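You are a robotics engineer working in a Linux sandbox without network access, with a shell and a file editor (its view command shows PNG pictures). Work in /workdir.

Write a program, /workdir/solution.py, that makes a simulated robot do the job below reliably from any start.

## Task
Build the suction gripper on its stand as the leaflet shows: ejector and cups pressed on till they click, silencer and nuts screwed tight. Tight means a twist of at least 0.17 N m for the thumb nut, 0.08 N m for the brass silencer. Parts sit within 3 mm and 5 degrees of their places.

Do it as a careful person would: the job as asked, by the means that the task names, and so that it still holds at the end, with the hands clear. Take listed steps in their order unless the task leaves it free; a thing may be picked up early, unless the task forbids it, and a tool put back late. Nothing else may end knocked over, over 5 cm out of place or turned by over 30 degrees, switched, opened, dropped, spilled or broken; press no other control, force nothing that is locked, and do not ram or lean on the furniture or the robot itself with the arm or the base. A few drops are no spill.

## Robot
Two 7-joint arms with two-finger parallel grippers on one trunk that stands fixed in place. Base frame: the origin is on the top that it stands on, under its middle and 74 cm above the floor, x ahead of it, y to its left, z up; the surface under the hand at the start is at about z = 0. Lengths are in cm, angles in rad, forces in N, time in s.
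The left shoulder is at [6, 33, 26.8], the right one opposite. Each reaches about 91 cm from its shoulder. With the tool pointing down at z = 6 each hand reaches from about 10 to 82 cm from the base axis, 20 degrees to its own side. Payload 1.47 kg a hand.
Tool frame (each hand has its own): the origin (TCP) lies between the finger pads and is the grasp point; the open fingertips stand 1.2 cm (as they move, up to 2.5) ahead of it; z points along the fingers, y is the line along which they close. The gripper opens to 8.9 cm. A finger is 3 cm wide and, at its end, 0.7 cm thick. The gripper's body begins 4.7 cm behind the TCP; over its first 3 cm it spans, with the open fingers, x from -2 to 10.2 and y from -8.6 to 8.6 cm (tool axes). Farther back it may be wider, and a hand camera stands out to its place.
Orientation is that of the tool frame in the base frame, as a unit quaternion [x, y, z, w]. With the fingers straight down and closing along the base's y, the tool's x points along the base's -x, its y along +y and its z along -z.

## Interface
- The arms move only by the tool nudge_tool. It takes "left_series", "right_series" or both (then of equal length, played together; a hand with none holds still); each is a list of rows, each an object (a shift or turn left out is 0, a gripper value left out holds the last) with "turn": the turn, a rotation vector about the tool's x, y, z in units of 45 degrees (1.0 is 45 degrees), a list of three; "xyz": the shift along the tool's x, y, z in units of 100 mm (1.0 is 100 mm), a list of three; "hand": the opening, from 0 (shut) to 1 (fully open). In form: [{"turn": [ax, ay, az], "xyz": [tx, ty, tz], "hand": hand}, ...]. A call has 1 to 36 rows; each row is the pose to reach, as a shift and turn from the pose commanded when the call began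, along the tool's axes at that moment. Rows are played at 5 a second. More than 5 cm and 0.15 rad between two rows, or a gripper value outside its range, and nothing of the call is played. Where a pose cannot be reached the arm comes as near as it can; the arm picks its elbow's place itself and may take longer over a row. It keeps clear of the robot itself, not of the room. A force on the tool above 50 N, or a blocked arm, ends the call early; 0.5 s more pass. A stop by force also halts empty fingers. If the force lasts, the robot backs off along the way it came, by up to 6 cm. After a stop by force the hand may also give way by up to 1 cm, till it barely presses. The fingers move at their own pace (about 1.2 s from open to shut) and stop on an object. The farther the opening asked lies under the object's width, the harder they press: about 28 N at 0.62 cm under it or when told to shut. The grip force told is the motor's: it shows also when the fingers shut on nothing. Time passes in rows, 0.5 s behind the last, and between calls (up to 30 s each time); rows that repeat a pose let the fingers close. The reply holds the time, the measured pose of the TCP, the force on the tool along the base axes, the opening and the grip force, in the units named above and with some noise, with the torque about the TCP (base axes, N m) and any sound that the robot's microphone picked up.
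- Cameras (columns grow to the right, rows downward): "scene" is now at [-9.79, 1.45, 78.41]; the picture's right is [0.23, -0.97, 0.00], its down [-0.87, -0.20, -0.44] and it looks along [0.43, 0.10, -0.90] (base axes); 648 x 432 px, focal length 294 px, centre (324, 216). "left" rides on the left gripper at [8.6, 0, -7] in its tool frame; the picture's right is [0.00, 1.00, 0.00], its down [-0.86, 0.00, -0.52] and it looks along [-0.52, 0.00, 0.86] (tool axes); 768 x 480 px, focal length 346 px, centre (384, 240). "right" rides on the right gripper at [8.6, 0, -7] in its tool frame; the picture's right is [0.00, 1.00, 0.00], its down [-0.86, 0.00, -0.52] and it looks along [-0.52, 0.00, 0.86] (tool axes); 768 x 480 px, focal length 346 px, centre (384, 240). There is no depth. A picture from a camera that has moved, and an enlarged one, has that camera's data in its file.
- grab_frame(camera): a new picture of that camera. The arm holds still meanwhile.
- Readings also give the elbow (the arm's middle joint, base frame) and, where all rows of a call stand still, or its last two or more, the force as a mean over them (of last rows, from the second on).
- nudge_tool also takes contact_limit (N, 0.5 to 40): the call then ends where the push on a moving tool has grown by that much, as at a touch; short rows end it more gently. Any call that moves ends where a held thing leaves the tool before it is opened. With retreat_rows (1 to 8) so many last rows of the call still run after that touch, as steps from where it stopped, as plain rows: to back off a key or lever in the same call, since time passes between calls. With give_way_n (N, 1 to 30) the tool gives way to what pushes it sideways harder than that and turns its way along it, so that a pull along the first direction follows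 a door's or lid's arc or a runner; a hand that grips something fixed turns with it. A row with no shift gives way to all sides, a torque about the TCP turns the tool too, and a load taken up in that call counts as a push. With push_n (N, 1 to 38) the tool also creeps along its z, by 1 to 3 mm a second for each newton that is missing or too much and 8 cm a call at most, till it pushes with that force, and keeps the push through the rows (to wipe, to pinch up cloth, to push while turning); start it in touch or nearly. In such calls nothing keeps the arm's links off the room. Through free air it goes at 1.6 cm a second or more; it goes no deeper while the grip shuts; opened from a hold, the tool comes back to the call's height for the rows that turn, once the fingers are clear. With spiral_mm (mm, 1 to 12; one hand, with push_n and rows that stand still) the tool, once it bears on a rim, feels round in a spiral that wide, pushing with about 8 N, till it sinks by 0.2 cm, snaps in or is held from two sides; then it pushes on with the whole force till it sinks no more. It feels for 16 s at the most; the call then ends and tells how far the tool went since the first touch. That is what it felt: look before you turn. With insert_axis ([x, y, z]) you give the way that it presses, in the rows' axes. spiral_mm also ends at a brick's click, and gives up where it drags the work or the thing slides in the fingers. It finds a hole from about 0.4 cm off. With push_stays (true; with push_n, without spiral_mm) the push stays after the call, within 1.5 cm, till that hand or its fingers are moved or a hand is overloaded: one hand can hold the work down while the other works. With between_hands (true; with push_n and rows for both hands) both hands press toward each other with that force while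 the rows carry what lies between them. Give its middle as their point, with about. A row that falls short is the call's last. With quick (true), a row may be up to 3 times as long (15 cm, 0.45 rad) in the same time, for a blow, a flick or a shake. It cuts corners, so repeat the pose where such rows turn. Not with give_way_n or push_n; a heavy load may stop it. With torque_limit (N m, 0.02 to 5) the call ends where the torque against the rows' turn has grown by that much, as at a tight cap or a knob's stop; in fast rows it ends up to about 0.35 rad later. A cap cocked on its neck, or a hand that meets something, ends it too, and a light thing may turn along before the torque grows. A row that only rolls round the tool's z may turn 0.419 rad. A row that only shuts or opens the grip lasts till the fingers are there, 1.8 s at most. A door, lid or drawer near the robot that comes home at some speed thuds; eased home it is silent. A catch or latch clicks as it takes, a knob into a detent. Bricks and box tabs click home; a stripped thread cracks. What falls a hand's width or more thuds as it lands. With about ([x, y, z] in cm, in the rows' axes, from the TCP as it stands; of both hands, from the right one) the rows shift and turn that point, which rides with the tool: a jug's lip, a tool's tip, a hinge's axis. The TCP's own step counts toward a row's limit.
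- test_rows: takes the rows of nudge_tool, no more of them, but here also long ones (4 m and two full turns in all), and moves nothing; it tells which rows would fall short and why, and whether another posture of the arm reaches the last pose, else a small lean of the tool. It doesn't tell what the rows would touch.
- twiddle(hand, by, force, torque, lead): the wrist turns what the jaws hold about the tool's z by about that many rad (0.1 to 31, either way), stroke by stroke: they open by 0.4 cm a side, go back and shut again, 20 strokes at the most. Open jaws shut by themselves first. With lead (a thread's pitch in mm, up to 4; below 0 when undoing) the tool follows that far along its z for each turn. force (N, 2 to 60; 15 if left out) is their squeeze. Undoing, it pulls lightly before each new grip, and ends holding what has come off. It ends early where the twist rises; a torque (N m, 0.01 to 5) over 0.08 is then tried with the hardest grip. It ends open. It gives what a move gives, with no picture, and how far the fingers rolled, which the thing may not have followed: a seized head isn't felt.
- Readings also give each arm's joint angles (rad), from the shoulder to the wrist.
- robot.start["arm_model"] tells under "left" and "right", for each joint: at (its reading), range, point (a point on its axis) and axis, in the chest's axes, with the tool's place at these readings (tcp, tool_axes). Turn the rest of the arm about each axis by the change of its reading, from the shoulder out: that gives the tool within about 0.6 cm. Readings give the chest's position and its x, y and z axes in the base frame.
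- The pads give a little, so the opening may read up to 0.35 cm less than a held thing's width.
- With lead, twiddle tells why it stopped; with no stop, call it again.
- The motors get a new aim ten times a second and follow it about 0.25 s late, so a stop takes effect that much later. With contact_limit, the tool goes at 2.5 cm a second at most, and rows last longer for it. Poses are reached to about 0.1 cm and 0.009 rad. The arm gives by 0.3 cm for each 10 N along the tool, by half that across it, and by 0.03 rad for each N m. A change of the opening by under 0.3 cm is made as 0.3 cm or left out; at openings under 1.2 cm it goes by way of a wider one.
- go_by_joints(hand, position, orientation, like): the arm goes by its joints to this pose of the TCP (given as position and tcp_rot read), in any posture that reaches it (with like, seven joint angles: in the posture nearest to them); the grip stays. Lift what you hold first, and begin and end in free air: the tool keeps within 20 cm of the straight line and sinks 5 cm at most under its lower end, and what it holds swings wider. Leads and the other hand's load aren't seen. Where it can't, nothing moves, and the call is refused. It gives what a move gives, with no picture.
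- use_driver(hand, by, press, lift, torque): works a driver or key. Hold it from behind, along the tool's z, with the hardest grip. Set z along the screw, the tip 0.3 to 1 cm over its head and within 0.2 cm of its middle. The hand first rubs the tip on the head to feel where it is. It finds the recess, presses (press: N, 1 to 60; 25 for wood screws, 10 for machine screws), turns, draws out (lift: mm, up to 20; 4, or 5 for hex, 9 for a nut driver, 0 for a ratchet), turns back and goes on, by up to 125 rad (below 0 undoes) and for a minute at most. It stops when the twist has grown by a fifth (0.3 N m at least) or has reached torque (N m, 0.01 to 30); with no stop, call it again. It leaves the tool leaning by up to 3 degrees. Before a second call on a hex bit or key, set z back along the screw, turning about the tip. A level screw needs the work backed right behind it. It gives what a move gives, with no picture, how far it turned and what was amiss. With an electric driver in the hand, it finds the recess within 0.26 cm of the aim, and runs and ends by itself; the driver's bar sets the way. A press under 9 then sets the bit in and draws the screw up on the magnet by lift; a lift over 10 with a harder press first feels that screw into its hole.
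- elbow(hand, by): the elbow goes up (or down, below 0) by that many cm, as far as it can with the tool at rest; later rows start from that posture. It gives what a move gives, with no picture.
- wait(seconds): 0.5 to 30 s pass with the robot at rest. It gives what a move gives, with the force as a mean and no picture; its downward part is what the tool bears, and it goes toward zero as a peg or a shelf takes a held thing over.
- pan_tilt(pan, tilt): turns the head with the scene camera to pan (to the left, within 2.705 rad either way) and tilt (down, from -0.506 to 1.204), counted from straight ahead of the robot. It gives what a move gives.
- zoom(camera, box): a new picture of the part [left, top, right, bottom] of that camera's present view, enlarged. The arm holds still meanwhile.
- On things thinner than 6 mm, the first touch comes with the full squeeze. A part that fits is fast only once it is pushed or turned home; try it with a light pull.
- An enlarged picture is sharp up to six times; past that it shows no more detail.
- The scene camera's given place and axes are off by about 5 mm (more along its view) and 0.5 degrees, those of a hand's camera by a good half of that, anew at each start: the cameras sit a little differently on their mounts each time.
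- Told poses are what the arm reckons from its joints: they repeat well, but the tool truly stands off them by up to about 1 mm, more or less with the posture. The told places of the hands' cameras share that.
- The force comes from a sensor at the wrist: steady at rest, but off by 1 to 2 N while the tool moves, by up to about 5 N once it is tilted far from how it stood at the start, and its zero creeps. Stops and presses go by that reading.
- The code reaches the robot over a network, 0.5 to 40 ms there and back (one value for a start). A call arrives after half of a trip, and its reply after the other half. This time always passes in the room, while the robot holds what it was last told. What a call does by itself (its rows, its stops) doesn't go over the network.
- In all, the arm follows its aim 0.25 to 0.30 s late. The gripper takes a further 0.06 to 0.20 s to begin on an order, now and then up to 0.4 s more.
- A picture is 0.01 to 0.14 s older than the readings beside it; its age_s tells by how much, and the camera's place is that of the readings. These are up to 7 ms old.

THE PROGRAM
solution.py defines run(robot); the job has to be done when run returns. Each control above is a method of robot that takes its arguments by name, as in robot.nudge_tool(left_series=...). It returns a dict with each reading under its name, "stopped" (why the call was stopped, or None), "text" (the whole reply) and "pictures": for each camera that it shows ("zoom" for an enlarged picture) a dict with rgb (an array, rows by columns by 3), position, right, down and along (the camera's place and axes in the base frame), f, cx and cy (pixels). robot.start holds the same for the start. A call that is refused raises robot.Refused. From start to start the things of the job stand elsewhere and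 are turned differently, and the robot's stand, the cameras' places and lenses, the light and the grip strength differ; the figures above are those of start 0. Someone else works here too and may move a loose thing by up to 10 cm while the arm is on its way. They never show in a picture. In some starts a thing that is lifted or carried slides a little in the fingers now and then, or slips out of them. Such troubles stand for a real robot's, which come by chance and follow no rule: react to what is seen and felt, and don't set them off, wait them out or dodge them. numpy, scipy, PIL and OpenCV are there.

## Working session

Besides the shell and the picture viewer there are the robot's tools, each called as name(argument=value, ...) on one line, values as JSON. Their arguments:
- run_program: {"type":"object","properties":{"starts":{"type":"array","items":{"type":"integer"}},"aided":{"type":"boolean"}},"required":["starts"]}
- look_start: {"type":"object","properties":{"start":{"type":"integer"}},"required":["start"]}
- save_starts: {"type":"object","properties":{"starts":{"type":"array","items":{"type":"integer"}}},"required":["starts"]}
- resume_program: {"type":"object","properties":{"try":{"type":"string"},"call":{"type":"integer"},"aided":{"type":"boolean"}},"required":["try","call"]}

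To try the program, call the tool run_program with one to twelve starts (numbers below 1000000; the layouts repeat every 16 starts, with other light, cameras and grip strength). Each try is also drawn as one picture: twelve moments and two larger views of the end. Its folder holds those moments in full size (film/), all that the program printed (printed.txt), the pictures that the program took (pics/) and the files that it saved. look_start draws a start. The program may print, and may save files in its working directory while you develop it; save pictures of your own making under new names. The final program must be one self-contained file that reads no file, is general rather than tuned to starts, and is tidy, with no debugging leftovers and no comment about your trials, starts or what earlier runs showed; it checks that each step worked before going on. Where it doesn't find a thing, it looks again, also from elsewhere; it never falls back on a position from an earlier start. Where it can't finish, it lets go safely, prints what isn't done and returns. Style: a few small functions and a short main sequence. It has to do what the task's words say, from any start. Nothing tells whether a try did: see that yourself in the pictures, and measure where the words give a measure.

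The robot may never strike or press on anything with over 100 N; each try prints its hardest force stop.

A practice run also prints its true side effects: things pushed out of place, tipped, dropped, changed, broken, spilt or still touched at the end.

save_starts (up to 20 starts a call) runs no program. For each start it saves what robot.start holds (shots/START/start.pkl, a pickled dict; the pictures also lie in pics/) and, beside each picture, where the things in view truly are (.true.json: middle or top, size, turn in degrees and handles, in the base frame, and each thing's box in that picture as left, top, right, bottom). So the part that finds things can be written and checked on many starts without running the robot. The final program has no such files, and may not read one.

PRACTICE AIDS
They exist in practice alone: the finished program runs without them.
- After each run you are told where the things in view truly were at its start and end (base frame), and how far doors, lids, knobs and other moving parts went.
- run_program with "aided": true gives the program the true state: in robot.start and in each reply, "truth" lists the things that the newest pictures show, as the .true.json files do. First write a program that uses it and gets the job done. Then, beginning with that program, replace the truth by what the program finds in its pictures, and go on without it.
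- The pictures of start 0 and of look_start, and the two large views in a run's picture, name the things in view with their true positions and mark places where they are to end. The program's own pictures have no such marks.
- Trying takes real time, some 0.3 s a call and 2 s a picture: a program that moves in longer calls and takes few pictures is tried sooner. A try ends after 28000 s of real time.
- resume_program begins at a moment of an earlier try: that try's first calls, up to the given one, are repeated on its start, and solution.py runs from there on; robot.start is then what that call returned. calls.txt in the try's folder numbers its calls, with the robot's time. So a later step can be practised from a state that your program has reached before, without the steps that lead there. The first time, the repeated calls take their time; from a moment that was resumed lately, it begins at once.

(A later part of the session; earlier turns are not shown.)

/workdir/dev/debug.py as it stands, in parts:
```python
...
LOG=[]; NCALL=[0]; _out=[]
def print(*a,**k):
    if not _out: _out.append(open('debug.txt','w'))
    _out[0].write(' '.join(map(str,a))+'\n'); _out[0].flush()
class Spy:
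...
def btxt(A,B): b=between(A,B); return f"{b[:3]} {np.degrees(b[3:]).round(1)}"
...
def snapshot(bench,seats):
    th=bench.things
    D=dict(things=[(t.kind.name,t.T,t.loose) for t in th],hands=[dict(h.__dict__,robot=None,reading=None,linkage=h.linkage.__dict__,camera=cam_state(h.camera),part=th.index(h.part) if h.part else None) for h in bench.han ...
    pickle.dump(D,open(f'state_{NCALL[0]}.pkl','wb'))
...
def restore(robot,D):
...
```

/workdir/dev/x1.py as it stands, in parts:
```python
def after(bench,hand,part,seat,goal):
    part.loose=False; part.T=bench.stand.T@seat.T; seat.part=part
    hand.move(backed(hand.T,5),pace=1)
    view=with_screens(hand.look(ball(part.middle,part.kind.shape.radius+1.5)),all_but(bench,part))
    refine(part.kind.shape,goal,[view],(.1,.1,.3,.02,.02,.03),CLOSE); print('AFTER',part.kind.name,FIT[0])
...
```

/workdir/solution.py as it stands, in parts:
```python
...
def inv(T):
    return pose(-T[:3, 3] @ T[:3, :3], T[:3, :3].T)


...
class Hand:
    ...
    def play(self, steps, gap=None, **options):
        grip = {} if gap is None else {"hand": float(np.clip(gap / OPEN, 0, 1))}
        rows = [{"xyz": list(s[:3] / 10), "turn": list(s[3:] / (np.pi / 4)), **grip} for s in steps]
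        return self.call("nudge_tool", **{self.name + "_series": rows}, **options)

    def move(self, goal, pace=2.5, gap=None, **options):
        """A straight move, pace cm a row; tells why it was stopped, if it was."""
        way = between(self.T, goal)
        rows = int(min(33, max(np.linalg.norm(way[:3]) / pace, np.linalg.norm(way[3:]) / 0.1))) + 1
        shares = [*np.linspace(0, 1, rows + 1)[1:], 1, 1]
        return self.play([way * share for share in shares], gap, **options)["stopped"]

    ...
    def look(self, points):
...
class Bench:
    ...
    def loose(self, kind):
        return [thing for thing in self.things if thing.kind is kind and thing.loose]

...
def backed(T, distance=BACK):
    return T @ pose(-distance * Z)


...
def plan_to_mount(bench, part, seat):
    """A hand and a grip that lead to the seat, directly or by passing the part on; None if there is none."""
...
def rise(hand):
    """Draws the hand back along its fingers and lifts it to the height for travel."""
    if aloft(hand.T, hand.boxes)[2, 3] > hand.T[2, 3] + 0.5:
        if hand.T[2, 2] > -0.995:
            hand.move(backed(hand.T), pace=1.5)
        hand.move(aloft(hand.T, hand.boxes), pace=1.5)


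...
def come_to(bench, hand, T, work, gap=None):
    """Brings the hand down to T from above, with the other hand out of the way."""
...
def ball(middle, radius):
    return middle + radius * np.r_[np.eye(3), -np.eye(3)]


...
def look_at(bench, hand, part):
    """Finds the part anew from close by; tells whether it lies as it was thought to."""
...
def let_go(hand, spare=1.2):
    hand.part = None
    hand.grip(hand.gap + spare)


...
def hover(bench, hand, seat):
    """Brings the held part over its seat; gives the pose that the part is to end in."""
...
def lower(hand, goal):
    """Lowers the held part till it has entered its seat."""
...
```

```bash
cd /workdir/dev; cat s6_hand.py s7_plan.py
```

```text
# ---------------------------------------------------------------- the robot

def table_white(picture):
    """The colour of the grey table in a camera's first picture."""
    rgb = picture["rgb"].astype(float)
    rows, columns = rgb.shape[:2]
    rgb = (rgb[:rows // 3] if picture["position"][0] > 0 else rgb[rows // 3:2 * rows // 3, columns // 4:-columns // 4]).reshape(-1, 3)
    level = rgb.mean(1)
    return np.median(rgb[(np.ptp(rgb, axis=1) < 0.15 * level) & (level > 0.7 * np.percentile(level, 70))], axis=0)


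class Camera:
    def __init__(self, robot, name):
        first = robot.start["pictures"][name]
        self.robot, self.name, self.white = robot, name, table_white(first)
        self.first, self.size = View(first, self.white), np.array(first["rgb"].shape[1::-1])
        self.told, self.mount = self.first.told, np.eye(4)      # the mount is the true camera in the told one's frame

    def aim(self):
        """Turns the head to the bench."""
        self.robot.pan_tilt(pan=0, tilt=1.1)
        self.told = View(self.robot.grab_frame(camera=self.name)["pictures"][self.name], self.white).told

    def shoot(self, points):
        """An enlarged picture that holds the points (base frame)."""
        points = apply(inv(self.told @ self.mount), points)
        uv = np.clip(self.first.pixels(points[points[:, 2] > 1]), 0, self.size)
        half = self.size / 2 * np.clip((np.ptp(uv, axis=0) / self.size).max(), 1 / 6, 0.98)
        middle = np.clip((uv.min(0) + uv.max(0)) / 2, half, self.size - half)
        box = [int(v) for v in (*(middle - half), *(middle + half))]
        return View(self.robot.zoom(camera=self.name, box=box)["pictures"]["zoom"], self.white, self.mount)


class Hand:
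    """One arm with its gripper and camera."""

    def __init__(self, robot, name):
        self.robot, self.name, self.reading = robot, name, robot.start
        self.side = 1 if name == "left" else -1
        self.linkage, self.camera = Linkage(robot.start, name), Camera(robot, name)
        self.lens = inv(self.T) @ self.camera.first.told
        self.home = pose((30, self.side * 44, 32)) @ turn(Z, -self.side * 90) @ DOWN
        self.part = self.hold = None        # the thing held and its pose in the tool's frame
        self.held_gap = self.lay = None     # its width there, and a pose in which it can lie on the bench

    def read(self, what):
        return np.array(self.reading[f"{self.name}_{what}"])

    @property
    def T(self):
        return pose(self.read("position"), Rotation.from_quat(self.read("tcp_rot")).as_matrix())

    @property
    def q(self):
        return self.read("joint angles")

    @property
    def gap(self):
        return float(self.read("finger_gap"))

    @property
    def boxes(self):
        """Boxes round the gripper and what it holds."""
        held = [apply(self.hold, self.part.kind.shape.corners)] if self.part else []
        return np.array([*gripper_boxes(self.gap), *[(corners.min(0), corners.max(0)) for corners in held]])

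    def call(self, control, **arguments):
        try:
            self.reading = getattr(self.robot, control)(**arguments)
        except self.robot.Refused as refusal:
            raise Trouble(f"the {self.name} arm refused a move ({refusal})")
        if self.part and self.gap < self.held_gap - 0.6:
            name, self.part = self.part.kind.name, None
            raise Lost(f"the {name} slipped out of the fingers")
        if self.part:
            self.part.T = self.T @ self.hold
        return self.reading

    def play(self, steps, gap=None, **options):
        grip = {} if gap is None else {"hand": float(np.clip(gap / OPEN, 0, 1))}
        rows = [{"xyz": list(s[:3] / 10), "turn": list(s[3:] / (np.pi / 4)), **grip} for s in steps]
        return self.call("nudge_tool", **{self.name + "_series": rows}, **options)

    def move(self, goal, pace=2.5, gap=None, **options):
        """A straight move, pace cm a row; tells why it was stopped, if it was."""
        way = between(self.T, goal)
        rows = int(min(33, max(np.linalg.norm(way[:3]) / pace, np.linalg.norm(way[3:]) / 0.1))) + 1
        shares = [*np.linspace(0, 1, rows + 1)[1:], 1, 1]
        return self.play([way * share for share in shares], gap, **options)["stopped"]

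    def reach(self, goal, **options):
        """A straight move that is repeated till the hand is within half a millimetre."""
        for _ in range(4):
            self.move(goal, **options)
            if np.linalg.norm((self.T - goal)[:3, 3]) < 0.05:
                break

    def go(self, T, q):
        self.call("go_by_joints", hand=self.name, position=list(T[:3, 3]), like=list(q),
                  orientation=list(Rotation.from_matrix(T[:3, :3]).as_quat()))
        if np.linalg.norm((self.T - T)[:3, 3]) > 1:
            raise Trouble(f"the {self.name} arm was stopped on its way")

    def grip(self, gap):
        self.play(np.zeros((3, 6)), gap)

    def look(self, points):
        self.camera.told = self.T @ self.lens
        view = self.camera.shoot(points)
        view.tool = view.told @ inv(self.lens)
        view.expect(finger_shape(self.gap), view.tool)
        return view



# ---------------------------------------------------------------- planning

BACK, HIGH = 7, 15.5        # how far before a grip the hand looks; the height above which it travels
CHANCE = np.random.default_rng(0)
POST = Kind("post", Shape([(disc(sides=12), [(7, 0), (7, 1.2), (5.5, 1.2), (5.5, 33)], STEEL)], 0.8), STEEL, [])


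class Bench:
    """What is known to stand on the bench, and the room that it leaves."""

    def __init__(self, robot):
        self.hands, self.head = [Hand(robot, name) for name in HANDS], Camera(robot, "scene")
        self.things = [Thing(POST, pose(at), False) for at in ((0, 0, 0), (6, 33, 0), (6, -33, 0))]
        self.stand = self.leaflet = None
        self.setbacks = 0       # failed attempts at the present step; they vary the choice of grips
        self.doubts = []        # places where a part was expected and not found

    @property
    def ground(self):
        return [thing for thing in self.things if thing.kind.floors]

    def loose(self, kind):
        return [thing for thing in self.things if thing.kind is kind and thing.loose]

    def other(self, hand):
        return self.hands[hand is self.hands[0]]

    def room(self, T, boxes, skip=None, more=()):
        """How far boxes in the frame T stay from the wall and from all things but one."""
        corners = apply(T, box_points(boxes))
        low, high = corners.min(0), corners.max(0)
        room = [min(3, self.leaflet.middle[0] + 2 - high[0]) if low[2] > 0.15 else -1]
        for thing in (*self.things, *more):
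            if thing is not skip and np.linalg.norm(thing.middle - T[:3, 3]) < thing.kind.shape.radius + 22:
                cloud = thing.cloud
                cloud = cloud[((cloud > low - (3, 3, 0.15)) & (cloud < high + 3)).all(1)]
                room.append(box_distance(boxes, apply(inv(T), cloud)) - (0.8 if thing.kind in (LEAFLET, POST) else 0))
        return min(room)

    def arm_clear(self, hand, q):
        balls = hand.linkage.balls(q)[1]
        near = np.concatenate([self.leaflet.cloud, self.stand.cloud[::20] + 6 * Z])
        return (balls[:, 0].max() < self.leaflet.middle[0] - 4 and balls[:, 2].min() > 11
                and np.linalg.norm(balls[:, None] - near, axis=2).min() > 7)

    def way_clear(self, hand, start, end):
        """Whether the arm can swing from one posture to the other."""
        other = self.other(hand)
        fingers = apply(other.T, box_points(other.boxes, 4))
        for q in np.linspace(start, end, 14)[1:-1]:
            T = hand.linkage.forward(q)[0]
            if min(self.room(T, hand.boxes, hand.part), box_distance(hand.boxes, apply(inv(T), fingers))) < 1.2:
                return False
            if not self.arm_clear(hand, q):
                return False
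        return True

    def postures(self, hand, T):
        return [q for q in hand.linkage.postures(T) if hand.linkage.strain(q) < 3 and self.arm_clear(hand, q)]


def aloft(T, boxes):
    """The pose, raised if need be till the boxes are above all that stands on the bench."""
    return pose(max(0, HIGH - apply(T, box_points(boxes))[:, 2].min()) * Z) @ T


def backed(T, distance=BACK):
    return T @ pose(-distance * Z)


@dataclass
class Grip:
    tool: np.ndarray        # the tool's pose in the part's frame
    width: float
    cost: float
    spare: float = 1.6      # how much wider the fingers stand as they come

    def boxes(self, wide=True):
        return np.concatenate([gripper_boxes(self.width + extra) for extra in {0, wide * self.spare}])


def grips(sites, angles=(0,), slides=(0,), depths=(0.4,)):
    """Grips at the sites, by the angle of approach, the place on the pads and how far the tips pass the site."""
    for rank, (point, axes, width) in enumerate(sites):
        for axis, sign, angle in product(axes, (1, -1), angles):
            z = turn(axis, angle)[:3, :3] @ (-Z if abs(axis[2]) < 0.5 else Y)
            frame = pose(point, np.c_[np.cross(sign * axis, z), sign * axis, z])
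            for slide, depth in product(slides, depths):
                cost = 0.1 * rank + 0.6 * abs(slide) + 2 * (max(depths) - depth)
                yield Grip(frame @ pose((slide, 0, depth - fingertip(width))), width, cost)


def any_grips(sites):
    return grips(sites, range(0, 360, 15), (0, 0.7, -0.7, 1.25, -1.25), (0.55, 0.4, 0.25))


def workable(bench, part, candidates, hands, wanted=lambda hand, grip: True):
    """The hands and grips by which the part can be picked up: those with most room first, then the plainest."""
    ranked = []
    for grip in candidates:
        T = part.T @ grip.tool
        lean = degrees_between(T[:3, 2], -Z)
        if lean < 70 and abs(T[2, 1]) < 0.3:
            for rank, hand in enumerate(hands):
                facing = unit((T[:3, 3] - hand.linkage.points[0])[:2]) @ T[:2, 0]
                ranked.append((grip.cost + lean / 25 + 0.7 * rank + 0.15 * facing + bench.setbacks * CHANCE.random(), hand, grip))
    ranked.sort(key=lambda entry: entry[0])
    for spare, margin, limit in ((1.6, 0.6, 1), (1.0, 0.25, 3), (0.8, 0.08, np.inf)):
        for cost, hand, grip in ranked:
            grip, T = replace(grip, spare=spare), part.T @ grip.tool
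            way = [T, backed(T, BACK / 2), backed(T), aloft(backed(T), grip.boxes())]
            if cost < ranked[0][0] + limit and all(bench.room(W, grip.boxes(), part) > margin for W in way):
                own = box_distance(gripper_boxes(grip.width + 0.3), apply(inv(grip.tool), part.kind.shape.cloud))
                if own > 0.03 and bench.postures(hand, T) and bench.postures(hand, way[-1]) and wanted(hand, grip):
                    yield hand, grip


def apart(giving, taking, margin=0.3):
    """Whether two grips on one part leave each other room to come, open and go."""
    for moving, still in ((giving, taking), (taking, giving)):
        points = apply(inv(moving.tool) @ still.tool, box_points(still.boxes(False), 5))
        if any(box_distance(moving.boxes(), points + back * Z) < margin for back in (0, 1.5, 4)):
            return False
    return True


def meetings(bench, giver, giving, taking):
    """Poses in mid-air at which a part can pass from the giver's grip to the other hand's."""
    across = unit(giving.tool[:3, 2] - taking.tool[:3, 2])
    along = unit(giving.tool[:3, 2] + taking.tool[:3, 2] + 0.01 * giving.tool[:3, 0])
    along = unit(along - across * (along @ across))
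    level = pose(axes=np.c_[-giver.side * Y, -Z, giver.side * X] @ np.c_[across, along, np.cross(across, along)].T)
    for swing, tip, roll in product((0, 25, -25), (0, 20, -20), (0, -30, 30, -60, 60, -90, 90, 180)):
        T = pose((min(34, bench.leaflet.middle[0] - 24), 0, 30)) @ turn(Z, swing) @ turn(X, tip) @ turn(Y, roll) @ level
        stops = [(hand, grip, backed(T @ grip.tool, back))
                 for hand, grip in ((giver, giving), (bench.other(giver), taking)) for back in (0, BACK + 3)]
        if all(bench.room(W, grip.boxes()) > 2.5 and bench.postures(hand, W) for hand, grip, W in stops):
            yield T


def landings(bench, hand, hold, seat, width):
    """The turns about its own axis with which the hand can bring a part so held onto its seat."""
    def tool(angle):
        return bench.stand.T @ seat.T @ turn(Z, angle) @ inv(hold)

    for angle in sorted(seat.kind.turns, key=lambda a: unit((tool(a)[:3, 3] - hand.linkage.points[0])[:2]) @ tool(a)[:2, 0]):
        if bench.room(tool(angle), gripper_boxes(width + 1.2), hand.part or seat.part) > 0.3 and bench.postures(hand, tool(angle)):
            yield angle


def can_land(bench, hand, grip, seat):
    return next(landings(bench, hand, inv(grip.tool), seat, grip.width), None) is not None


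def passing(bench, part, hands, seat):
    """A plan to turn the part upright by passing it on: the giver, both grips and where they meet."""
    takings = list(grips(part.kind.top_grips[:3]))
    takings = takings[::3] if len(takings) > 6 else takings
    takings = {hand: [taking for taking in takings if can_land(bench, bench.other(hand), taking, seat)] for hand in hands}
    for giver, giving in workable(bench, part, any_grips(part.kind.low_grips), hands):
        for taking in takings[giver]:
            T = next(meetings(bench, giver, giving, taking), None) if apart(giving, taking) else None
            if T is not None:
                return giver, giving, taking, T
    return None


def plan_to_mount(bench, part, seat):
    """A hand and a grip that lead to the seat, directly or by passing the part on; None if there is none."""
    hands = sorted(bench.hands, key=lambda hand: abs(hand.T[1, 3]) / 4 - hand.side * part.middle[1])
    if part.T[2, 2] < 0.9:
        return passing(bench, part, hands, seat)
    candidates = grips(part.kind.top_grips[:3], slides=(0, 0.6, -0.6))
    return next(workable(bench, part, candidates, hands, lambda hand, grip: can_land(bench, hand, grip, seat)), None)


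def plan_to_move(bench, part):
    hands, kind = sorted(bench.hands, key=lambda hand: -hand.side * part.middle[1]), part.kind
    return next(workable(bench, part, any_grips([*kind.top_grips, *kind.odd_grips, *kind.low_grips]), hands), None)


def free_places(bench, hand, T):
    """Poses like T in which the held part could be set down with room all round, the roomiest first."""
    part = hand.part
    clouds = np.concatenate([thing.cloud[::5, :2] for thing in bench.things if thing is not part])
    spots = np.array(list(product(range(18, 48, 3), range(-36, 37, 3))))
    room = np.array([np.linalg.norm(clouds - spot, axis=1).min() for spot in spots])
    room = np.minimum(room, part.kind.shape.radius + 8) - 0.03 * np.linalg.norm(spots - (33, 5 * hand.side), axis=1)
    rest = pose((0, 0, -apply(T, part.kind.shape.corners)[:, 2].min())) @ T
    rest = pose(-apply(rest, part.kind.shape.middle) * (1, 1, 0)) @ rest
    for spot, yaw in product(spots[np.argsort(-room)[:12]], (0, 45, -45, 90, -90, 180)):
        yield pose((*spot, 0)) @ turn(Z, yaw) @ rest
```

```bash
cd /workdir/dev; cat s8_job.py s9_mount.py debug.py x1.py lib.py mont.py
```

```text
# ---------------------------------------------------------------- moving and looking about

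def travel(bench, hand, goal, work=None):
    """Swings the arm to a pose in free air, in a posture from which it can go on to the pose of work."""
    for via in ((), (hand.home,), (pose((28, 16 * hand.side, 36)) @ DOWN,)):
        stops = [(T, hand.linkage.postures(T)[0]) for T in via]
        for q in bench.postures(hand, goal if work is None else work)[:5]:
            legs = [(hand.T, hand.q), *stops, (goal, hand.linkage.solve(goal, q))]
            if legs[-1][1] is not None and all(bench.way_clear(hand, a[1], b[1]) for a, b in zip(legs, legs[1:])):
                for leg in legs[1:]:
                    hand.go(*leg)
                return
    raise Trouble(f"the {hand.name} arm has no free way")


def rise(hand):
    """Draws the hand back along its fingers and lifts it to the height for travel."""
    if aloft(hand.T, hand.boxes)[2, 3] > hand.T[2, 3] + 0.5:
        if hand.T[2, 2] > -0.995:
            hand.move(backed(hand.T), pace=1.5)
        hand.move(aloft(hand.T, hand.boxes), pace=1.5)


def park(bench, hand):
    if np.linalg.norm((hand.T - hand.home)[:3, 3]) > 2:
        rise(hand)
        travel(bench, hand, hand.home)


def come_to(bench, hand, T, work, gap=None):
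    """Brings the hand down to T from above, with the other hand out of the way."""
    park(bench, bench.other(hand))
    rise(hand)
    travel(bench, hand, aloft(T, hand.boxes), work)
    if hand.move(T, gap=gap, contact_limit=8) or np.linalg.norm((hand.T - T)[:3, 3]) > 0.5:
        raise Trouble(f"the {hand.name} hand did not get down")


def ball(middle, radius):
    return middle + radius * np.r_[np.eye(3), -np.eye(3)]


def with_screens(view, things):
    for thing in things:
        view.expect(thing.kind.shape, thing.T)
    return view


def overview(bench):
    """Pictures of the whole bench, with the arms out of the way."""
    for hand in bench.hands:
        park(bench, hand)
    views = [bench.head.shoot([(x, y + side, 0) for x in (3, 60) for side in (-22, 22)]) for y in (-24, 0, 24)]
    return views + [hand.look([(x, hand.side * y, 0) for x in (5, 58) for y in (0, 46)]) for hand in bench.hands]


def views_of_stand(bench, hand, margin=0):
    """Pictures of the stand from all round."""
    views = []
    for yaw, back, height in ((90, 1, 21), (180, -1, 25), (-90, 1, 21), (0, 4, 31)):
        T = pose(bench.stand.T[:3, 3] + (height + margin / 2) * Z) @ turn(Z, yaw) @ DOWN @ pose(back * X)
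        if bench.room(T, gripper_boxes(OPEN)) > 2 and bench.postures(hand, T):
            come_to(bench, hand, T, T, OPEN)
            views.append(hand.look(np.r_[bench.stand.cloud, ball(bench.stand.T[:3, 3], 7 + margin)[[0, 1, 3, 4]]]))
    return views


def calibrate(camera, views, stand, stand_spread, mount_spread):
    """Fits the camera's seat and the stand's place to the pictures together."""
    start, fits = stand.T, []
    spread = np.r_[stand_spread, stand_spread, 0.003, 3e-4, 3e-4, stand_spread / 20, mount_spread]
    for key in (FLAT, turn(Z, 180))[:1 + (stand_spread > 0.5)]:
        fits.append((*adjust(STAND.shape, views, lambda x: [inv(v.told @ step(x[6:])) @ start @ key @ step(x) for v in views],
                             spread, (1.5, 1, 0.6, 0.4, 0.25, 0.15, 0.1, 0.1)), key))
    x, share, _, key = max(fits, key=lambda fit: fit[2])
    if share < 0.1:
        raise Trouble(f"the {camera.name} camera does not see the stand")
    stand.T, camera.mount[:] = start @ key @ step(x), step(x[6:])


def find_large(bench, kind, view):
    found = find(kind, [with_screens(view, bench.things)], [], 6)
    if not found or found[0][0] < kind.sure:
        raise Trouble(f"the {kind.name} is not to be seen")
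    bench.things.append(found[0][1])
    return found[0][1]


def find_parts(bench, views, tries, highest):
    """Adds the parts that are still missing, as far as the pictures show them; tells whether all are known."""
    for view in views:
        with_screens(view, bench.things)
    for kind in PARTS:
        missing = kind.count - sum(thing.kind is kind for thing in bench.things)
        found = find(kind, views, bench.ground, tries + missing, lambda spot: spot[2] < highest) if missing else []
        found = [(score - 2 * sum(np.linalg.norm(part.middle - place) < 2 for place in bench.doubts), part) for score, part in found]
        for score, part in sorted(found, key=lambda pair: -pair[0]):
            others = [other.cloud for other in bench.things if other.kind in PARTS]
            if missing and score > kind.sure and all(np.linalg.norm(cloud - part.middle, axis=1).min() > 1 for cloud in others):
                missing -= 1
                bench.things.append(part)
                for view in views:
                    view.expect(kind.shape, part.T)
    return sum(thing.kind in PARTS for thing in bench.things) == sum(kind.count for kind in PARTS)


def survey(bench, far=None, near=None):
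    """Finds the holder and all loose parts anew: from afar and, if some are hidden, from round the stand."""
    far = far or overview(bench)
    bench.things = [thing for thing in bench.things if not thing.loose]
    holder = find_large(bench, HOLDER, bench.head.shoot(ball(30 * X, 60)))
    holder.T = refine(HOLDER.shape, holder.T, far[:3], (1, 1, 0.01, 0.002, 0.002, 0.1), (1.2, 0.7, 0.4, 0.3))[0]
    if not find_parts(bench, far, 3, 5):
        near = near or views_of_stand(bench, bench.hands[int(bench.stand.middle[1] > 10)], 6)
        find_parts(bench, near, 12, 9) or find_parts(bench, far, 20, 9)


def get_to_know(bench):
    """Finds everything on the bench, and how the three cameras really sit."""
    for hand in sorted(bench.hands, key=lambda hand: -hand.side * hand.T[1, 3]):
        hand.go(hand.home, hand.linkage.postures(hand.home)[0])
    bench.head.aim()
    view = bench.head.shoot(ball(30 * X, 60))
    bench.leaflet, bench.stand = find_large(bench, LEAFLET, view), find_large(bench, STAND, view)
    far, near = overview(bench), []
    for hand, doubt in zip(bench.hands, (1, 0.2)):
        views = views_of_stand(bench, hand)
        calibrate(hand.camera, views, bench.stand, doubt, [0.3] * 3 + [0.006] * 3)
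        near += views
    calibrate(bench.head, far[:3], bench.stand, 0.001, [0.1, 0.1, 0.3, 0.01, 0.01, 0.003])
    survey(bench, far, near)


# ---------------------------------------------------------------- picking up

SIDEWAYS = [np.r_[x, y, 0, 0, 0, 0] for x, y in product((0.2, -0.2), repeat=2)]
SLIDES = [np.r_[x, 0, z, 0, pitch, 0] for x, z, pitch in product((0, 0.6, -0.6), (0, 0.6), (0, 0.25, -0.25))][1:]
CLOSE = (0.5, 0.35, 0.2, 0.12, 0.08, 0.08)


def all_but(bench, thing):
    return [other for other in bench.things if other is not thing]


def look_at(bench, hand, part):
    """Finds the part anew from close by; tells whether it lies as it was thought to."""
    kind, middle = part.kind, part.middle
    view = with_screens(hand.look(ball(middle, kind.shape.radius + 2)), all_but(bench, part))
    found = find(kind, [view], bench.ground, 4, lambda spot: np.linalg.norm(spot - middle) < kind.shape.radius + 1.5)
    score, T = max([rate(kind, part.T, view, bench.ground), *[(s, thing.T) for s, thing in found]], key=lambda pair: pair[0])
    if score < kind.sure:
        bench.doubts.append(middle)
        raise Lost(f"the {kind.name} is gone")
    T = min((T @ turn(Z, a) for a in kind.turns), key=lambda T: np.abs(T - part.T)[:3, :3].sum())
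    change, part.T = between(part.T, T), T
    return np.linalg.norm(change[:3]) < 0.8 and np.linalg.norm(change[3:]) < 0.25


def close_on(hand, part, grip):
    """Moves in from the pose for looking, and shuts the fingers on the part."""
    T = part.T @ grip.tool
    hand.move(backed(T, 5), gap=grip.width + grip.spare)
    if hand.move(T, contact_limit=5) and np.linalg.norm((hand.T - T)[:3, 3]) > 0.25:
        hand.move(backed(T))
        raise Trouble(f"the fingers met something on the way to the {part.kind.name}")
    hand.grip(grip.width - 1.2)
    if abs(hand.gap - grip.width + 0.1) > 0.5:
        hand.grip(grip.width + grip.spare)
        hand.move(backed(T))
        raise Trouble(f"the fingers missed the {part.kind.name}")
    hand.part, hand.hold, hand.held_gap = part, inv(hand.T) @ part.T, hand.gap


def check_hold(hand, view):
    """Measures how the part sits between the fingers."""
    part = hand.part
    T, _, score = refine(part.kind.shape, view.tool @ hand.hold, [view], (0.3, 0.2, 0.15, 0.03, 0.1, 0.03), CLOSE,
                         view.tool[:3, :3], SLIDES)
    if score < 0.5:
        raise Trouble(f"the {part.kind.name} sits askew in the fingers")
    hand.hold = inv(view.tool) @ T
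    part.T = hand.T @ hand.hold


def let_go(hand, spare=1.2):
    hand.part = None
    hand.grip(hand.gap + spare)


def pick_up(bench, hand, part, grip):
    """Picks the part up, unless a close look shows that the grip has to be chosen anew."""
    come_to(bench, hand, backed(part.T @ grip.tool), part.T @ grip.tool, grip.width + 3)
    if look_at(bench, hand, part):
        hand.lay = part.T
        close_on(hand, part, grip)
        rise(hand)
    return hand.part is not None


def pass_on(bench, giver, giving, taking, T):
    """Hands the part to the other hand in mid-air."""
    taker, part = bench.other(giver), giver.part
    travel(bench, giver, T @ giving.tool)
    check_hold(giver, giver.look(ball(part.middle, part.kind.shape.radius + 1)))
    if not apart(replace(giving, tool=inv(giver.hold)), taking, 0.1):
        raise Trouble(f"the {part.kind.name} has slid too far to be passed on")
    giver.move(T @ inv(giver.hold))
    travel(bench, taker, backed(T @ taking.tool, BACK + 3), T @ taking.tool)
    taker.move(backed(part.T @ taking.tool), gap=taking.width + taking.spare)
    view = taker.look(ball(part.middle, part.kind.shape.radius + 1))
    view.expect(finger_shape(giver.gap, 0.25), giver.T)
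    part.T = refine(part.kind.shape, part.T, [view], (0.3, 0.3, 0.04, 0.02, 0.02, 0.02), CLOSE, view.camera[:3, :3])[0]
    close_on(taker, part, taking)
    taker.lay = FLAT
    let_go(giver)
    giver.move(backed(giver.T, BACK + 3), pace=1.5)
    return taker


def set_down(bench, hand):
    """Puts the held part down the way up that it lay, where there is room round it."""
    for place in free_places(bench, hand, hand.lay):
        tool = place @ inv(hand.hold)
        if bench.room(pose(0.3 * Z) @ tool, hand.boxes, hand.part) > 1.5 and bench.postures(hand, tool):
            come_to(bench, hand, pose(1.5 * Z) @ tool, tool)
            hand.move(pose(-0.3 * Z) @ tool, pace=0.2, contact_limit=3)
            let_go(hand)
            rise(hand)
            return
    raise Trouble("there is no free place on the bench")


def move_aside(bench, part):
    """Carries the part to a free place or, if it is hemmed in, its nearest neighbour that can be taken."""
    near = sorted((thing for thing in bench.things if thing.loose and thing.kind in PARTS),
                  key=lambda thing: np.linalg.norm(thing.cloud - part.middle, axis=1).min() * (thing is not part))
    for thing in near[:3]:
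        plan = plan_to_move(bench, thing)
        if plan:
            return pick_up(bench, plan[0], thing, plan[1]) and set_down(bench, plan[0])
    raise Trouble(f"there is no room to pick up the {part.kind.name}")


def fetch(bench, seat):
    """Gets a part for the seat into a hand, held from above; gives that hand."""
    for _ in range(6):
        parts = sorted(bench.loose(seat.kind), key=lambda part: np.linalg.norm(part.middle - bench.stand.middle))
        if not parts:
            raise Lost(f"no {seat.kind.name} is to be seen")
        plan = plan_to_mount(bench, parts[0], seat)
        if not plan:
            move_aside(bench, parts[0])
        elif pick_up(bench, plan[0], parts[0], plan[1]):
            return pass_on(bench, *plan) if plan[2:] else plan[0]
    raise Trouble(f"the {seat.kind.name} could not be picked up")


def clear_round_stand(bench, seats):
    """Moves away the parts that could not be reached any more once others are mounted."""
    for part in [thing for thing in bench.things if thing.kind in PARTS]:
        if np.linalg.norm(part.middle - bench.stand.middle) < 17:
            k, seat = next((k, seat) for k, seat in enumerate(seats) if seat.kind is part.kind)
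            later = copy(bench)
            later.things = bench.things + [Thing(s.kind, bench.stand.T @ s.T, False) for s in seats[:k]]
            if not plan_to_mount(later, part, seat):
                move_aside(bench, part)


# ---------------------------------------------------------------- mounting

def seat_as_seen(bench, seat, view):
    """The seat's pose, from where the picture shows the thing that the part goes on."""
    host, T = (seat.guide.part, seat.guide.T) if seat.guide else (bench.stand, FLAT)
    view = with_screens(view, all_but(bench, host))
    seen, share, _ = refine(host.kind.shape, bench.stand.T @ T, [view], (0.3, 0.3, 0.03, 0.001, 0.001, 0.02), CLOSE, nudges=SIDEWAYS)
    if share < 0.2:
        raise Trouble(f"the {host.kind.name} is not seen in its place")
    return seen @ inv(T) @ seat.T


def hover(bench, hand, seat):
    """Brings the held part over its seat; gives the pose that the part is to end in."""
    angle = next(landings(bench, hand, hand.hold, seat, hand.gap), None)
    if angle is None:
        raise Trouble(f"the {seat.kind.name} cannot be brought to its seat")
    goal = bench.stand.T @ seat.T @ turn(Z, angle)
    come_to(bench, hand, pose((seat.kind.entry + 1.5) * Z) @ goal @ inv(hand.hold), goal @ inv(hand.hold))
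    view = hand.look(np.r_[hand.part.cloud, ball(goal[:3, 3], 3.5)])
    check_hold(hand, view)
    return seat_as_seen(bench, seat, view) @ turn(Z, angle)


def lower(hand, goal):
    """Lowers the held part till it has entered its seat."""
    kind, tool = hand.part.kind, goal @ inv(hand.hold)
    hand.reach(pose((kind.entry + 0.2) * Z) @ tool, pace=0.5)
    hand.move(pose(-0.3 * Z) @ tool, pace=0.12, contact_limit=4)
    print("short", btxt(tool, hand.T))
    if (hand.T - tool)[2, 3] > kind.entry - 0.15:
        hand.play(np.zeros((3, 6)), push_n=8, spiral_mm=4, insert_axis=list(-hand.T[2, :3]))
        print("short", btxt(tool, hand.T))


# ---- development only
import pickle, time, functools
np.set_printoptions(precision=2, suppress=True, linewidth=200)
LOG=[]; NCALL=[0]; _out=[]
def print(*a,**k):
    if not _out: _out.append(open('debug.txt','w'))
    _out[0].write(' '.join(map(str,a))+'\n'); _out[0].flush()
class Spy:
    def __init__(s,r): s.r=r; s.start=r.start; s.Refused=r.Refused
    def __getattr__(s,k):
        def f(**a):
            NCALL[0]+=1
            r=getattr(s.r,k)(**a)
            n=a.get('hand') or ('left' if 'left_series' in a else 'right')
            if k=='zoom': LOG.append(dict(r['pictures']['zoom'],hand=a['camera'],call=NCALL[0]))
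            elif k not in('pan_tilt','grab_frame'):
                opt={q:v for q,v in a.items() if q not in('left_series','right_series','position','orientation','like','hand')}
                extra=[l for l in r['text'].split('\n') if not l.startswith(('left_','right_','time_s','chest','head pan','stopped')) and 'joints allow' not in l and l.strip()]
                print(f"   #{NCALL[0]} {r['time_s']:.0f}s {k[:5]} {n[0]} {opt or ''} p{r[n+'_position']} F{r[n+'_force']} gap {r[n+'_finger_gap']}/{r[n+'_finger_force']}",(r['stopped'] or '').split('; the commanded')[0].replace('the force on the tool changed by as much as was asked','TOUCH'),' | '.join(extra)[:420])
            return r
        return f
def trace(name,fmt):
    g=globals(); f=g[name]
    @functools.wraps(f)
    def w(*a,**k):
        t=time.process_time()
        try: r=f(*a,**k)
        except Trouble as e: print(f'{name} TROUBLE {e}'); raise
        print(f'{name}:',fmt(r,*a,**k),f'({time.process_time()-t:.1f}s)'); return r
    g[name]=w
def ptxt(T): return f"{T[:3,3]} yaw {np.degrees(np.arctan2(T[1,0],T[0,0])):.1f} tilt {degrees_between(T[:3,2],Z):.1f}"
def btxt(A,B): b=between(A,B); return f"{b[:3]} {np.degrees(b[3:]).round(1)}"
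_adjust=adjust; LAST=[None]
def adjust(*a):
    LAST[0]=_adjust(*a); return LAST[0]
trace('find',lambda r,kind,*a:f"{kind.name} "+'; '.join(f"{s:.1f} {t.middle.round(1)} t{degrees_between(t.T[:3,2],Z):.0f}" for s,t in r[:kind.count+1]))
trace('calibrate',lambda r,c,v,st,*a:f"{c.name} n{len(v)} mount {btxt(FLAT,c.mount)} stand {ptxt(st.T)} share {LAST[0][1]:.2f}")
_refine=refine; FIT=[None]
def refine(shape,T,*a,**k):
    r=_refine(shape,T,*a,**k); FIT[0]=f"{btxt(T,r[0])} share {r[1]:.2f} score {r[2]:.1f} pic {len(LOG)-1}"; return r
trace('check_hold',lambda r,h,v:f"{h.part.kind.name} {FIT[0]}")
trace('seat_as_seen',lambda r,*a:FIT[0])
trace('look_at',lambda r,b,h,p:f"{r} {ptxt(p.T)} pic {len(LOG)-1}")

def snapshot(bench,seats):
    th=bench.things
    D=dict(things=[(t.kind.name,t.T,t.loose) for t in th],hands=[dict(h.__dict__,robot=None,reading=None,linkage=h.linkage.__dict__,camera=cam_state(h.camera),part=th.index(h.part) if h.part else None) for h in bench.hands],head=cam_state(bench.head),seats=[th.index(s.part) if s.part else None for s in seats],call=NCALL[0])
    pickle.dump(D,open(f'state_{NCALL[0]}.pkl','wb'))
def cam_state(c): return dict(c.__dict__,robot=None,first=dict(f=c.first.f,centre=c.first.centre))
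def restore(robot,D):
    def obj(cls,d,**k): o=cls.__new__(cls); o.__dict__.update(d); o.__dict__.update(k); return o
    cam=lambda d: obj(Camera,d,robot=robot,first=obj(View,d['first']))
    K={k.name:k for k in (*PARTS,STAND,HOLDER,LEAFLET,POST)}
    th=[Thing(K[n],T,l) for n,T,l in D['things']]
    H=[obj(Hand,d,robot=robot,reading=robot.start,linkage=obj(Linkage,d['linkage']),camera=cam(d['camera']),part=None if d['part'] is None else th[d['part']]) for d in D['hands']]
    b=obj(Bench,dict(hands=H,head=cam(D['head']),things=th,leaflet=th[3],stand=th[4],setbacks=0,doubts=[])); NCALL[0]=D['call']
    seats=leaflet_steps()
    for s,i in zip(seats,D.get('seats',[])): s.part=None if i is None else th[i]
    return b,seats

def after(bench,hand,part,seat,goal):
    part.loose=False; part.T=bench.stand.T@seat.T; seat.part=part
    hand.move(backed(hand.T,5),pace=1)
    view=with_screens(hand.look(ball(part.middle,part.kind.shape.radius+1.5)),all_but(bench,part))
    refine(part.kind.shape,goal,[view],(.1,.1,.3,.02,.02,.03),CLOSE); print('AFTER',part.kind.name,FIT[0])
def run(robot):
    robot=Spy(robot)
    try:
        bench=Bench(robot); seats=leaflet_steps(); get_to_know(bench); snapshot(bench,seats)
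        clear_round_stand(bench,seats)
        for seat in [seats[i] for i in (2,4,6,7)]:
            kind=seat.kind; print('=====',kind.name); snapshot(bench,seats)
            hand=fetch(bench,seat); part=hand.part
            goal=hover(bench,hand,seat); G=goal@inv(hand.hold); lower(hand,goal)
            if kind.push:
                hand.play(np.zeros((10,6)),push_n=kind.push); print('short',btxt(G,hand.T))
            if kind.twist:
                hand.part=None
                for _ in range(3):
                    hand.call('twiddle',hand=hand.name,by=31,torque=kind.twist,lead=1.0); print('short',btxt(G,hand.T))
                    if hand.reading['stopped']: break
            else: let_go(hand)
            after(bench,hand,part,seat,goal)
    finally:
        pickle.dump(LOG,open('log.pkl','wb'))
import glob,json,pickle,time,sys,os
for _f in sorted(glob.glob('/workdir/dev/s[0-9]_*.py')): exec(compile(open(_f).read(),_f,'exec'))
from mont import mont
np.set_printoptions(precision=2,suppress=True,linewidth=170)
NAMES={'cup arm':ARM,'thumb nut':NUT,'suction cup':CUP,'vacuum ejector':EJECTOR,'brass silencer':SILENCER,'cup holder':HOLDER,'leaflet':LEAFLET}
def truth(s):
    out={}
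    for f in glob.glob(f'/workdir/shots/{s%16}/pics/000_*.true.json'):
        for t in json.load(open(f))['things']:
            out[(t['name'],round(t['centre'][0]),round(t['centre'][1]))]=t
    return list(out.values())
def draw(view,things,im=None,col=(255,255,0)):
    if im is None: im=np.ascontiguousarray(np.clip(view.rgb*160,0,255).astype(np.uint8))
    for t in things:
        for u,v in view.edges(t.kind.shape,inv(view.camera)@t.T)[1]: im[int(round(v)),int(round(u))]=col
    return im
def survey(s):
    D=pickle.load(open(f'/workdir/runs/009_start{s}/log.pkl','rb'))
    V=[View(p,D['white'][p['hand']]) for p in D['log']]
    for v,p in zip(V,D['log']):
        if p['hand']!='scene':
            lens=pose((8.6,0,-7),np.c_[Y,np.cross(LENS_AXIS,Y),LENS_AXIS]); v.expect(finger_shape(OPEN,.3),v.told@inv(lens))
    return V,D
STARTS=[1,2,3,5,6,7,8,9,10,11,13,14]
import sys,pickle,numpy as np,cv2
def mont(ims,out,cols=3,w=640):
    ims=[cv2.resize(np.ascontiguousarray(i),(w,int(w*i.shape[0]/i.shape[1])),interpolation=cv2.INTER_AREA) for i in ims]
    h=max(i.shape[0] for i in ims); rows=(len(ims)+cols-1)//cols
    W=np.zeros((rows*h,cols*w,3),np.uint8)
    for k,i in enumerate(ims):
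        W[k//cols*h:k//cols*h+i.shape[0],k%cols*w:k%cols*w+w]=i
        cv2.putText(W,str(k),(k%cols*w+4,k//cols*h+16),0,.5,(255,255,0),1)
    cv2.imwrite(out,W[...,::-1])
if __name__=='__main__':
    L=pickle.load(open(sys.argv[1],'rb'))
    idx=eval(sys.argv[2]) if len(sys.argv)>2 else range(len(L))
    mont([L[i]['rgb'] for i in idx],'pics/m.png',int(sys.argv[3]) if len(sys.argv)>3 else 3,int(sys.argv[4]) if len(sys.argv)>4 else 640)
```

```bash
cd /workdir; cat runs/012_start10/debug.txt | cut -c1-220 | tail -32; ls runs/012_start0 runs/012_start0/film; grep -n "twidd\|spiral" runs/012_start0/debug.txt | cut -c1-900; tail -12 runs/012_start0/calls.txt | cut -c1-400
```

```text
   #18 26s nudge l {'contact_limit': 8} p[29.47, 1.09, 21.06] F[0.1, -0.1, 0.0] gap 8.88/0.1  
   #20 32s go_by l  p[25.48, 0.05, 30.99] F[0.1, 0.0, 0.0] gap 8.88/0.1  
   #21 34s nudge l {'contact_limit': 8} p[25.48, 0.05, 30.98] F[0.1, 0.1, 0.1] gap 8.88/0.0  
calibrate: left n4 mount [ 0.15 -0.01 -0.13] [-0.1 -0.1 -0.2] stand [30.04  0.09  0.  ] yaw 0.0 tilt 0.0 share 0.51 (0.6s)
   #23 39s go_by l  p[29.97, 43.99, 32.01] F[0.0, -0.2, 0.1] gap 8.88/0.0  
   #24 41s go_by r  p[30.01, -0.87, 21.01] F[0.1, 0.1, 0.0] gap 8.88/0.0  
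   #25 42s nudge r {'contact_limit': 8} p[30.05, -0.91, 21.02] F[0.0, 0.2, 0.1] gap 8.88/0.0  
   #27 45s go_by r  p[29.05, 0.09, 25.0] F[-0.1, 0.1, 0.1] gap 8.88/0.2  
   #28 46s nudge r {'contact_limit': 8} p[29.05, 0.1, 24.98] F[0.0, 0.2, -0.1] gap 8.88/0.0  
   #30 49s go_by r  p[30.06, 1.1, 21.01] F[-0.1, 0.2, 0.0] gap 8.88/0.0  
   #31 50s nudge r {'contact_limit': 8} p[30.05, 1.1, 21.0] F[-0.1, 0.0, 0.1] gap 8.88/0.1  
   #33 52s go_by r  p[26.0, 0.11, 31.0] F[0.0, 0.1, 0.0] gap 8.88/0.0  
   #34 54s nudge r {'contact_limit': 8} p[26.11, 0.12, 31.01] F[-0.1, 0.0, 0.1] gap 8.88/0.0  
calibrate: right n4 mount [-0.37 -0.24 -0.34] [ 0.2  0.2 -0. ] stand [29.94 -0.08  0.  ] yaw 0.3 tilt 0.0 share 0.50 (0.4s)
calibrate: scene n3 mount [0.04 0.03 0.24] [ 0.3  0.1 -0.2] stand [29.94 -0.08  0.  ] yaw 0.3 tilt 0.0 share 0.23 (0.2s)
find: holder 8.1 [ 31.9 -22.4   0.7] t0; -1.0 [55.8  4.3  0.7] t0 (1.6s)
find: cup arm 4.5 [30.7 13.   2.6] t0; 3.1 [15.   9.8  2.6] t1; 1.8 [29.7 11.3  0.8] t93 (5.0s)
find: suction cup 6.2 [ 12.2 -10.2   1.1] t0; 5.8 [43.5  7.5  1.1] t0; 2.1 [25.4 -4.1  2.1] t0; 1.7 [34.6  5.7  2.1] t0 (8.5s)
find: silencer 4.9 [48.1 -3.6  0.8] t90 (3.5s)
find: thumb nut 8.9 [43.6 21.3  0.7] t0; 8.9 [45.3 13.9  0.7] t0 (4.3s)
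find: ejector 7.5 [ 51.8 -27.4   1.1] t90; 1.4 [33.1  8.4  1.2] t168 (13.4s)
find: suction cup 5.0 [34.5  5.8  2.1] t0; 3.3 [ 12.4 -10.1   1.1] t0; 2.8 [25.5 -3.9  2.1] t0; 2.3 [43.3  7.5  1.1] t0; -0.9 [27.   2.9  2. ] t70 (19.9s)
   #37 89s go_by r  p[29.99, -43.96, 31.98] F[-0.2, 0.2, 0.2] gap 8.88/0.0  
   #38 94s go_by l  p[35.82, 5.76, 16.77] F[0.3, 0.2, 0.2] gap 8.88/0.1  
   #39 96s nudge l {'contact_limit': 8} p[35.79, 5.72, 11.59] F[0.3, 0.1, 0.0] gap 5.21/0.1  
find: suction cup  (0.5s)
look_at: True [34.53  5.8   1.  ] yaw -0.5 tilt 0.3 pic 15 (0.6s)
   #41 98s nudge l  p[35.73, 5.76, 9.65] F[0.0, 0.0, 0.0] gap 3.79/0.1  
   #42 101s nudge l {'contact_limit': 5} p[35.81, 5.73, 4.68] F[0.3, 0.4, 0.4] gap 3.79/0.2  
   #43 104s nudge l  p[35.81, 5.73, 4.69] F[0.2, 0.1, 0.3] gap 1.56/16.5  
   #44 105s nudge l  p[35.81, 5.73, 4.69] F[0.2, 0.2, 0.1] gap 3.76/0.0  
   #45 107s nudge l  p[35.83, 5.73, 11.66] F[0.2, 0.0, -0.1] gap 3.76/0.0  
runs/012_start0:
calls.txt
debug.txt
film
film.png
log.pkl
pics
printed.txt
solution.py
state_36.pkl
state_52.pkl
state_72.pkl

runs/012_start0/film:
00_0s.png
01_8s.png
02_21s.png
03_38s.png
04_49s.png
05_94s.png
06_107s.png
07_126s.png
08_147s.png
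09_223s.png
10_305s.png
11_328s.png
69:   #67 160s nudge l {'push_n': 8, 'spiral_mm': 4, 'insert_axis': [np.float64(-0.005231119365631866), np.float64(-0.0021459977840674656), np.float64(0.9999840149140854)]} p[25.04, 21.35, 11.41] F[-0.8, -0.3, -0.2] gap 2.25/26.2 stopped in row 3 (left hand): it sank and bears again, or is held from two sides the left tool went since the first touch: [0.05, -0.02, -0.05]
71:   #68 223s twidd l {'by': 31, 'torque': 0.25, 'lead': 1.0} p[24.95, 21.37, 10.98] F[0.6, 0.4, -0.7] gap 3.45/0.0  fingers rolled: 21.118 | strokes: 7
73:   #69 284s twidd l {'by': 31, 'torque': 0.25, 'lead': 1.0} p[25.05, 21.31, 10.68] F[0.4, -0.1, -0.6] gap 3.45/0.0  fingers rolled: 16.755 | strokes: 6
75:   #70 304s twidd l {'by': 31, 'torque': 0.25, 'lead': 1.0} p[25.03, 21.34, 10.64] F[0.3, -0.4, -0.7] gap 3.45/0.0 the twist at the wrist rose to the torque asked for fingers rolled: 0.017 | strokes: 2
70 304.5 s twiddle
71 306.7 s nudge_tool
72 306.7 s zoom
73 308.4 s nudge_tool
74 312.9 s go_by_joints
75 316.7 s nudge_tool
76 316.7 s zoom
77 319.3 s nudge_tool
78 322.3 s nudge_tool
79 324.6 s nudge_tool
80 326.1 s nudge_tool
81 327.7 s nudge_tool
```

```bash
cd /workdir; python3 dev/mont.py runs/012_start0/log.pkl "[16,17,19,20,21,18]" 3 640
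```

```text
(no output)
```

View /workdir/pics/m.png

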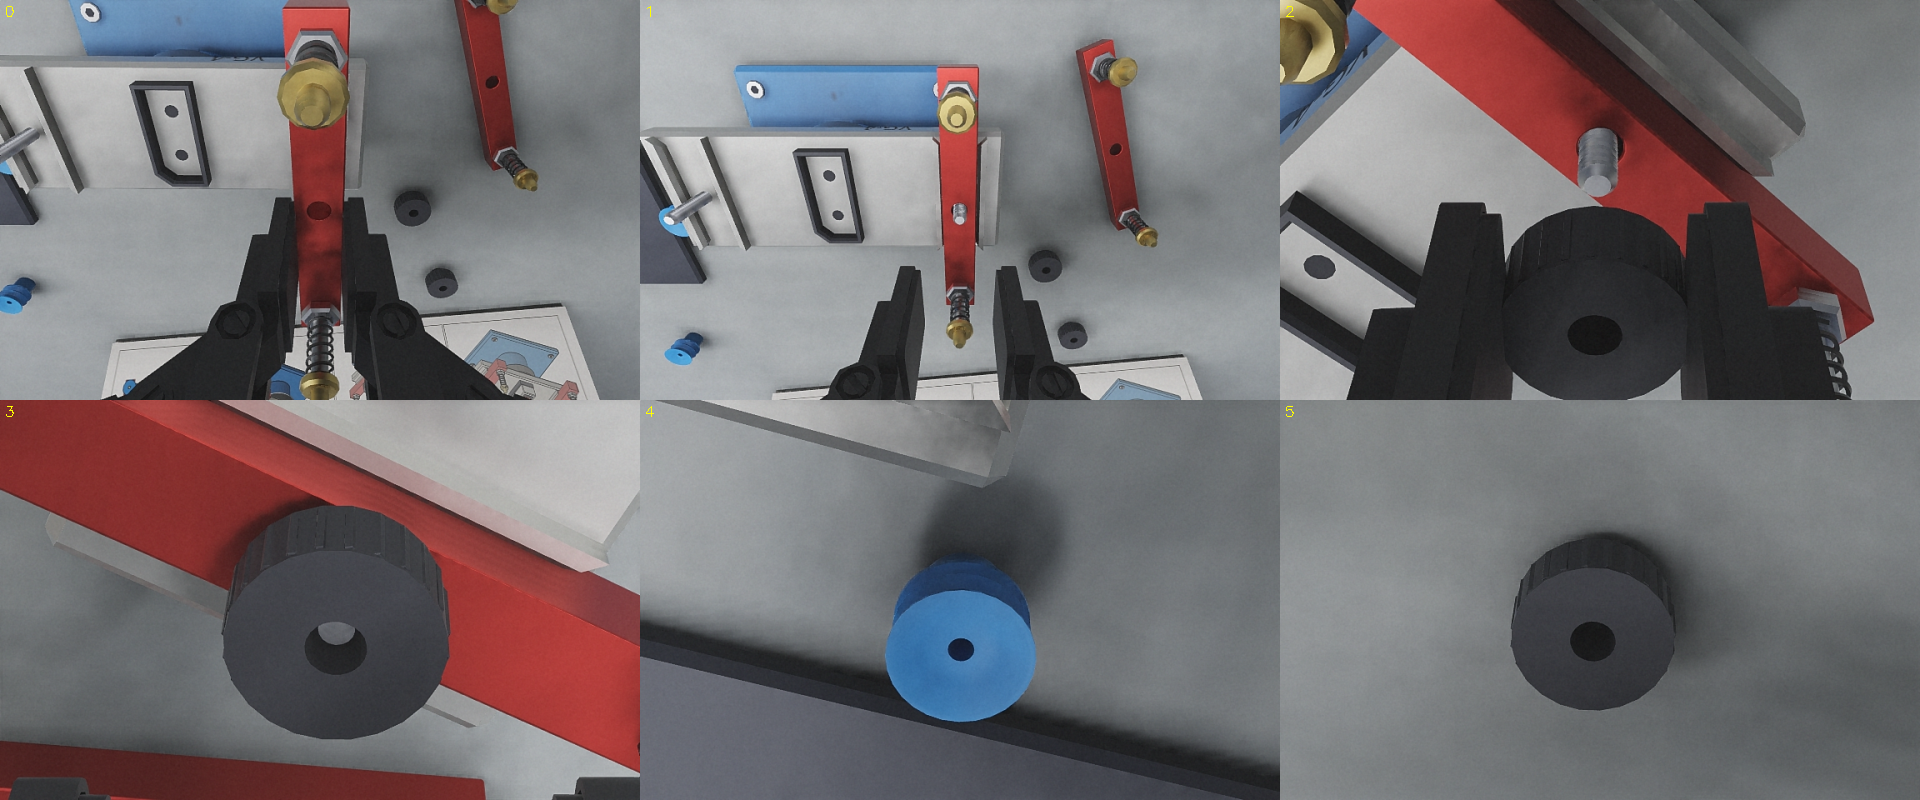

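```bash
cd /workdir/dev; cat > x2.py <<'EOF'

def run(robot):
    robot=Spy(robot)
    try:
        bench,seats=restore(robot,pickle.load(open('/workdir/runs/012_start0/state_72.pkl','rb')))
        seat=seats[6]; kind=seat.kind
        part=sorted(bench.loose(seat.kind), key=lambda part: np.linalg.norm(part.middle - bench.stand.middle))[0]
        hand,grip=plan_to_mount(bench,part,seat)
        come_to(bench, hand, backed(part.T @ grip.tool), part.T @ grip.tool, grip.width + 3)
        look_at(bench,hand,part); hand.lay=part.T
        T = part.T @ grip.tool
        hand.move(backed(T, 5), gap=grip.width + grip.spare)
        hand.move(T, contact_limit=5)
        for g in (2.4,2.0,1.6,1.25,0):
            hand.play(np.zeros((8,6)),g); hand.look(ball(part.middle,2.5))
        hand.part, hand.hold, hand.held_gap = part, inv(hand.T) @ part.T, hand.gap
        rise(hand)
        goal=hover(bench,hand,seat); G=goal@inv(hand.hold); snapshot(bench,seats); lower(hand,goal)
        hand.look(ball(part.middle,2.5))
        hand.play(np.zeros((10,6)),push_n=25); print('short',btxt(G,hand.T))
        hand.look(ball(part.middle,2.5))
        let_go(hand,2)
        after(bench,hand,part,seat,goal)
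    finally:
        pickle.dump(LOG,open('log.pkl','wb'))
EOF
sed -n 1,6p x1.py > xa.py; cat s[0-9]_*.py debug.py xa.py x2.py > ../solution.py; cat xa.py
```

```text
def after(bench,hand,part,seat,goal):
    part.loose=False; part.T=bench.stand.T@seat.T; seat.part=part
    hand.move(backed(hand.T,5),pace=1)
    view=with_screens(hand.look(ball(part.middle,part.kind.shape.radius+1.5)),all_but(bench,part))
    refine(part.kind.shape,goal,[view],(.1,.1,.3,.02,.02,.03),CLOSE); print('AFTER',part.kind.name,FIT[0])
```

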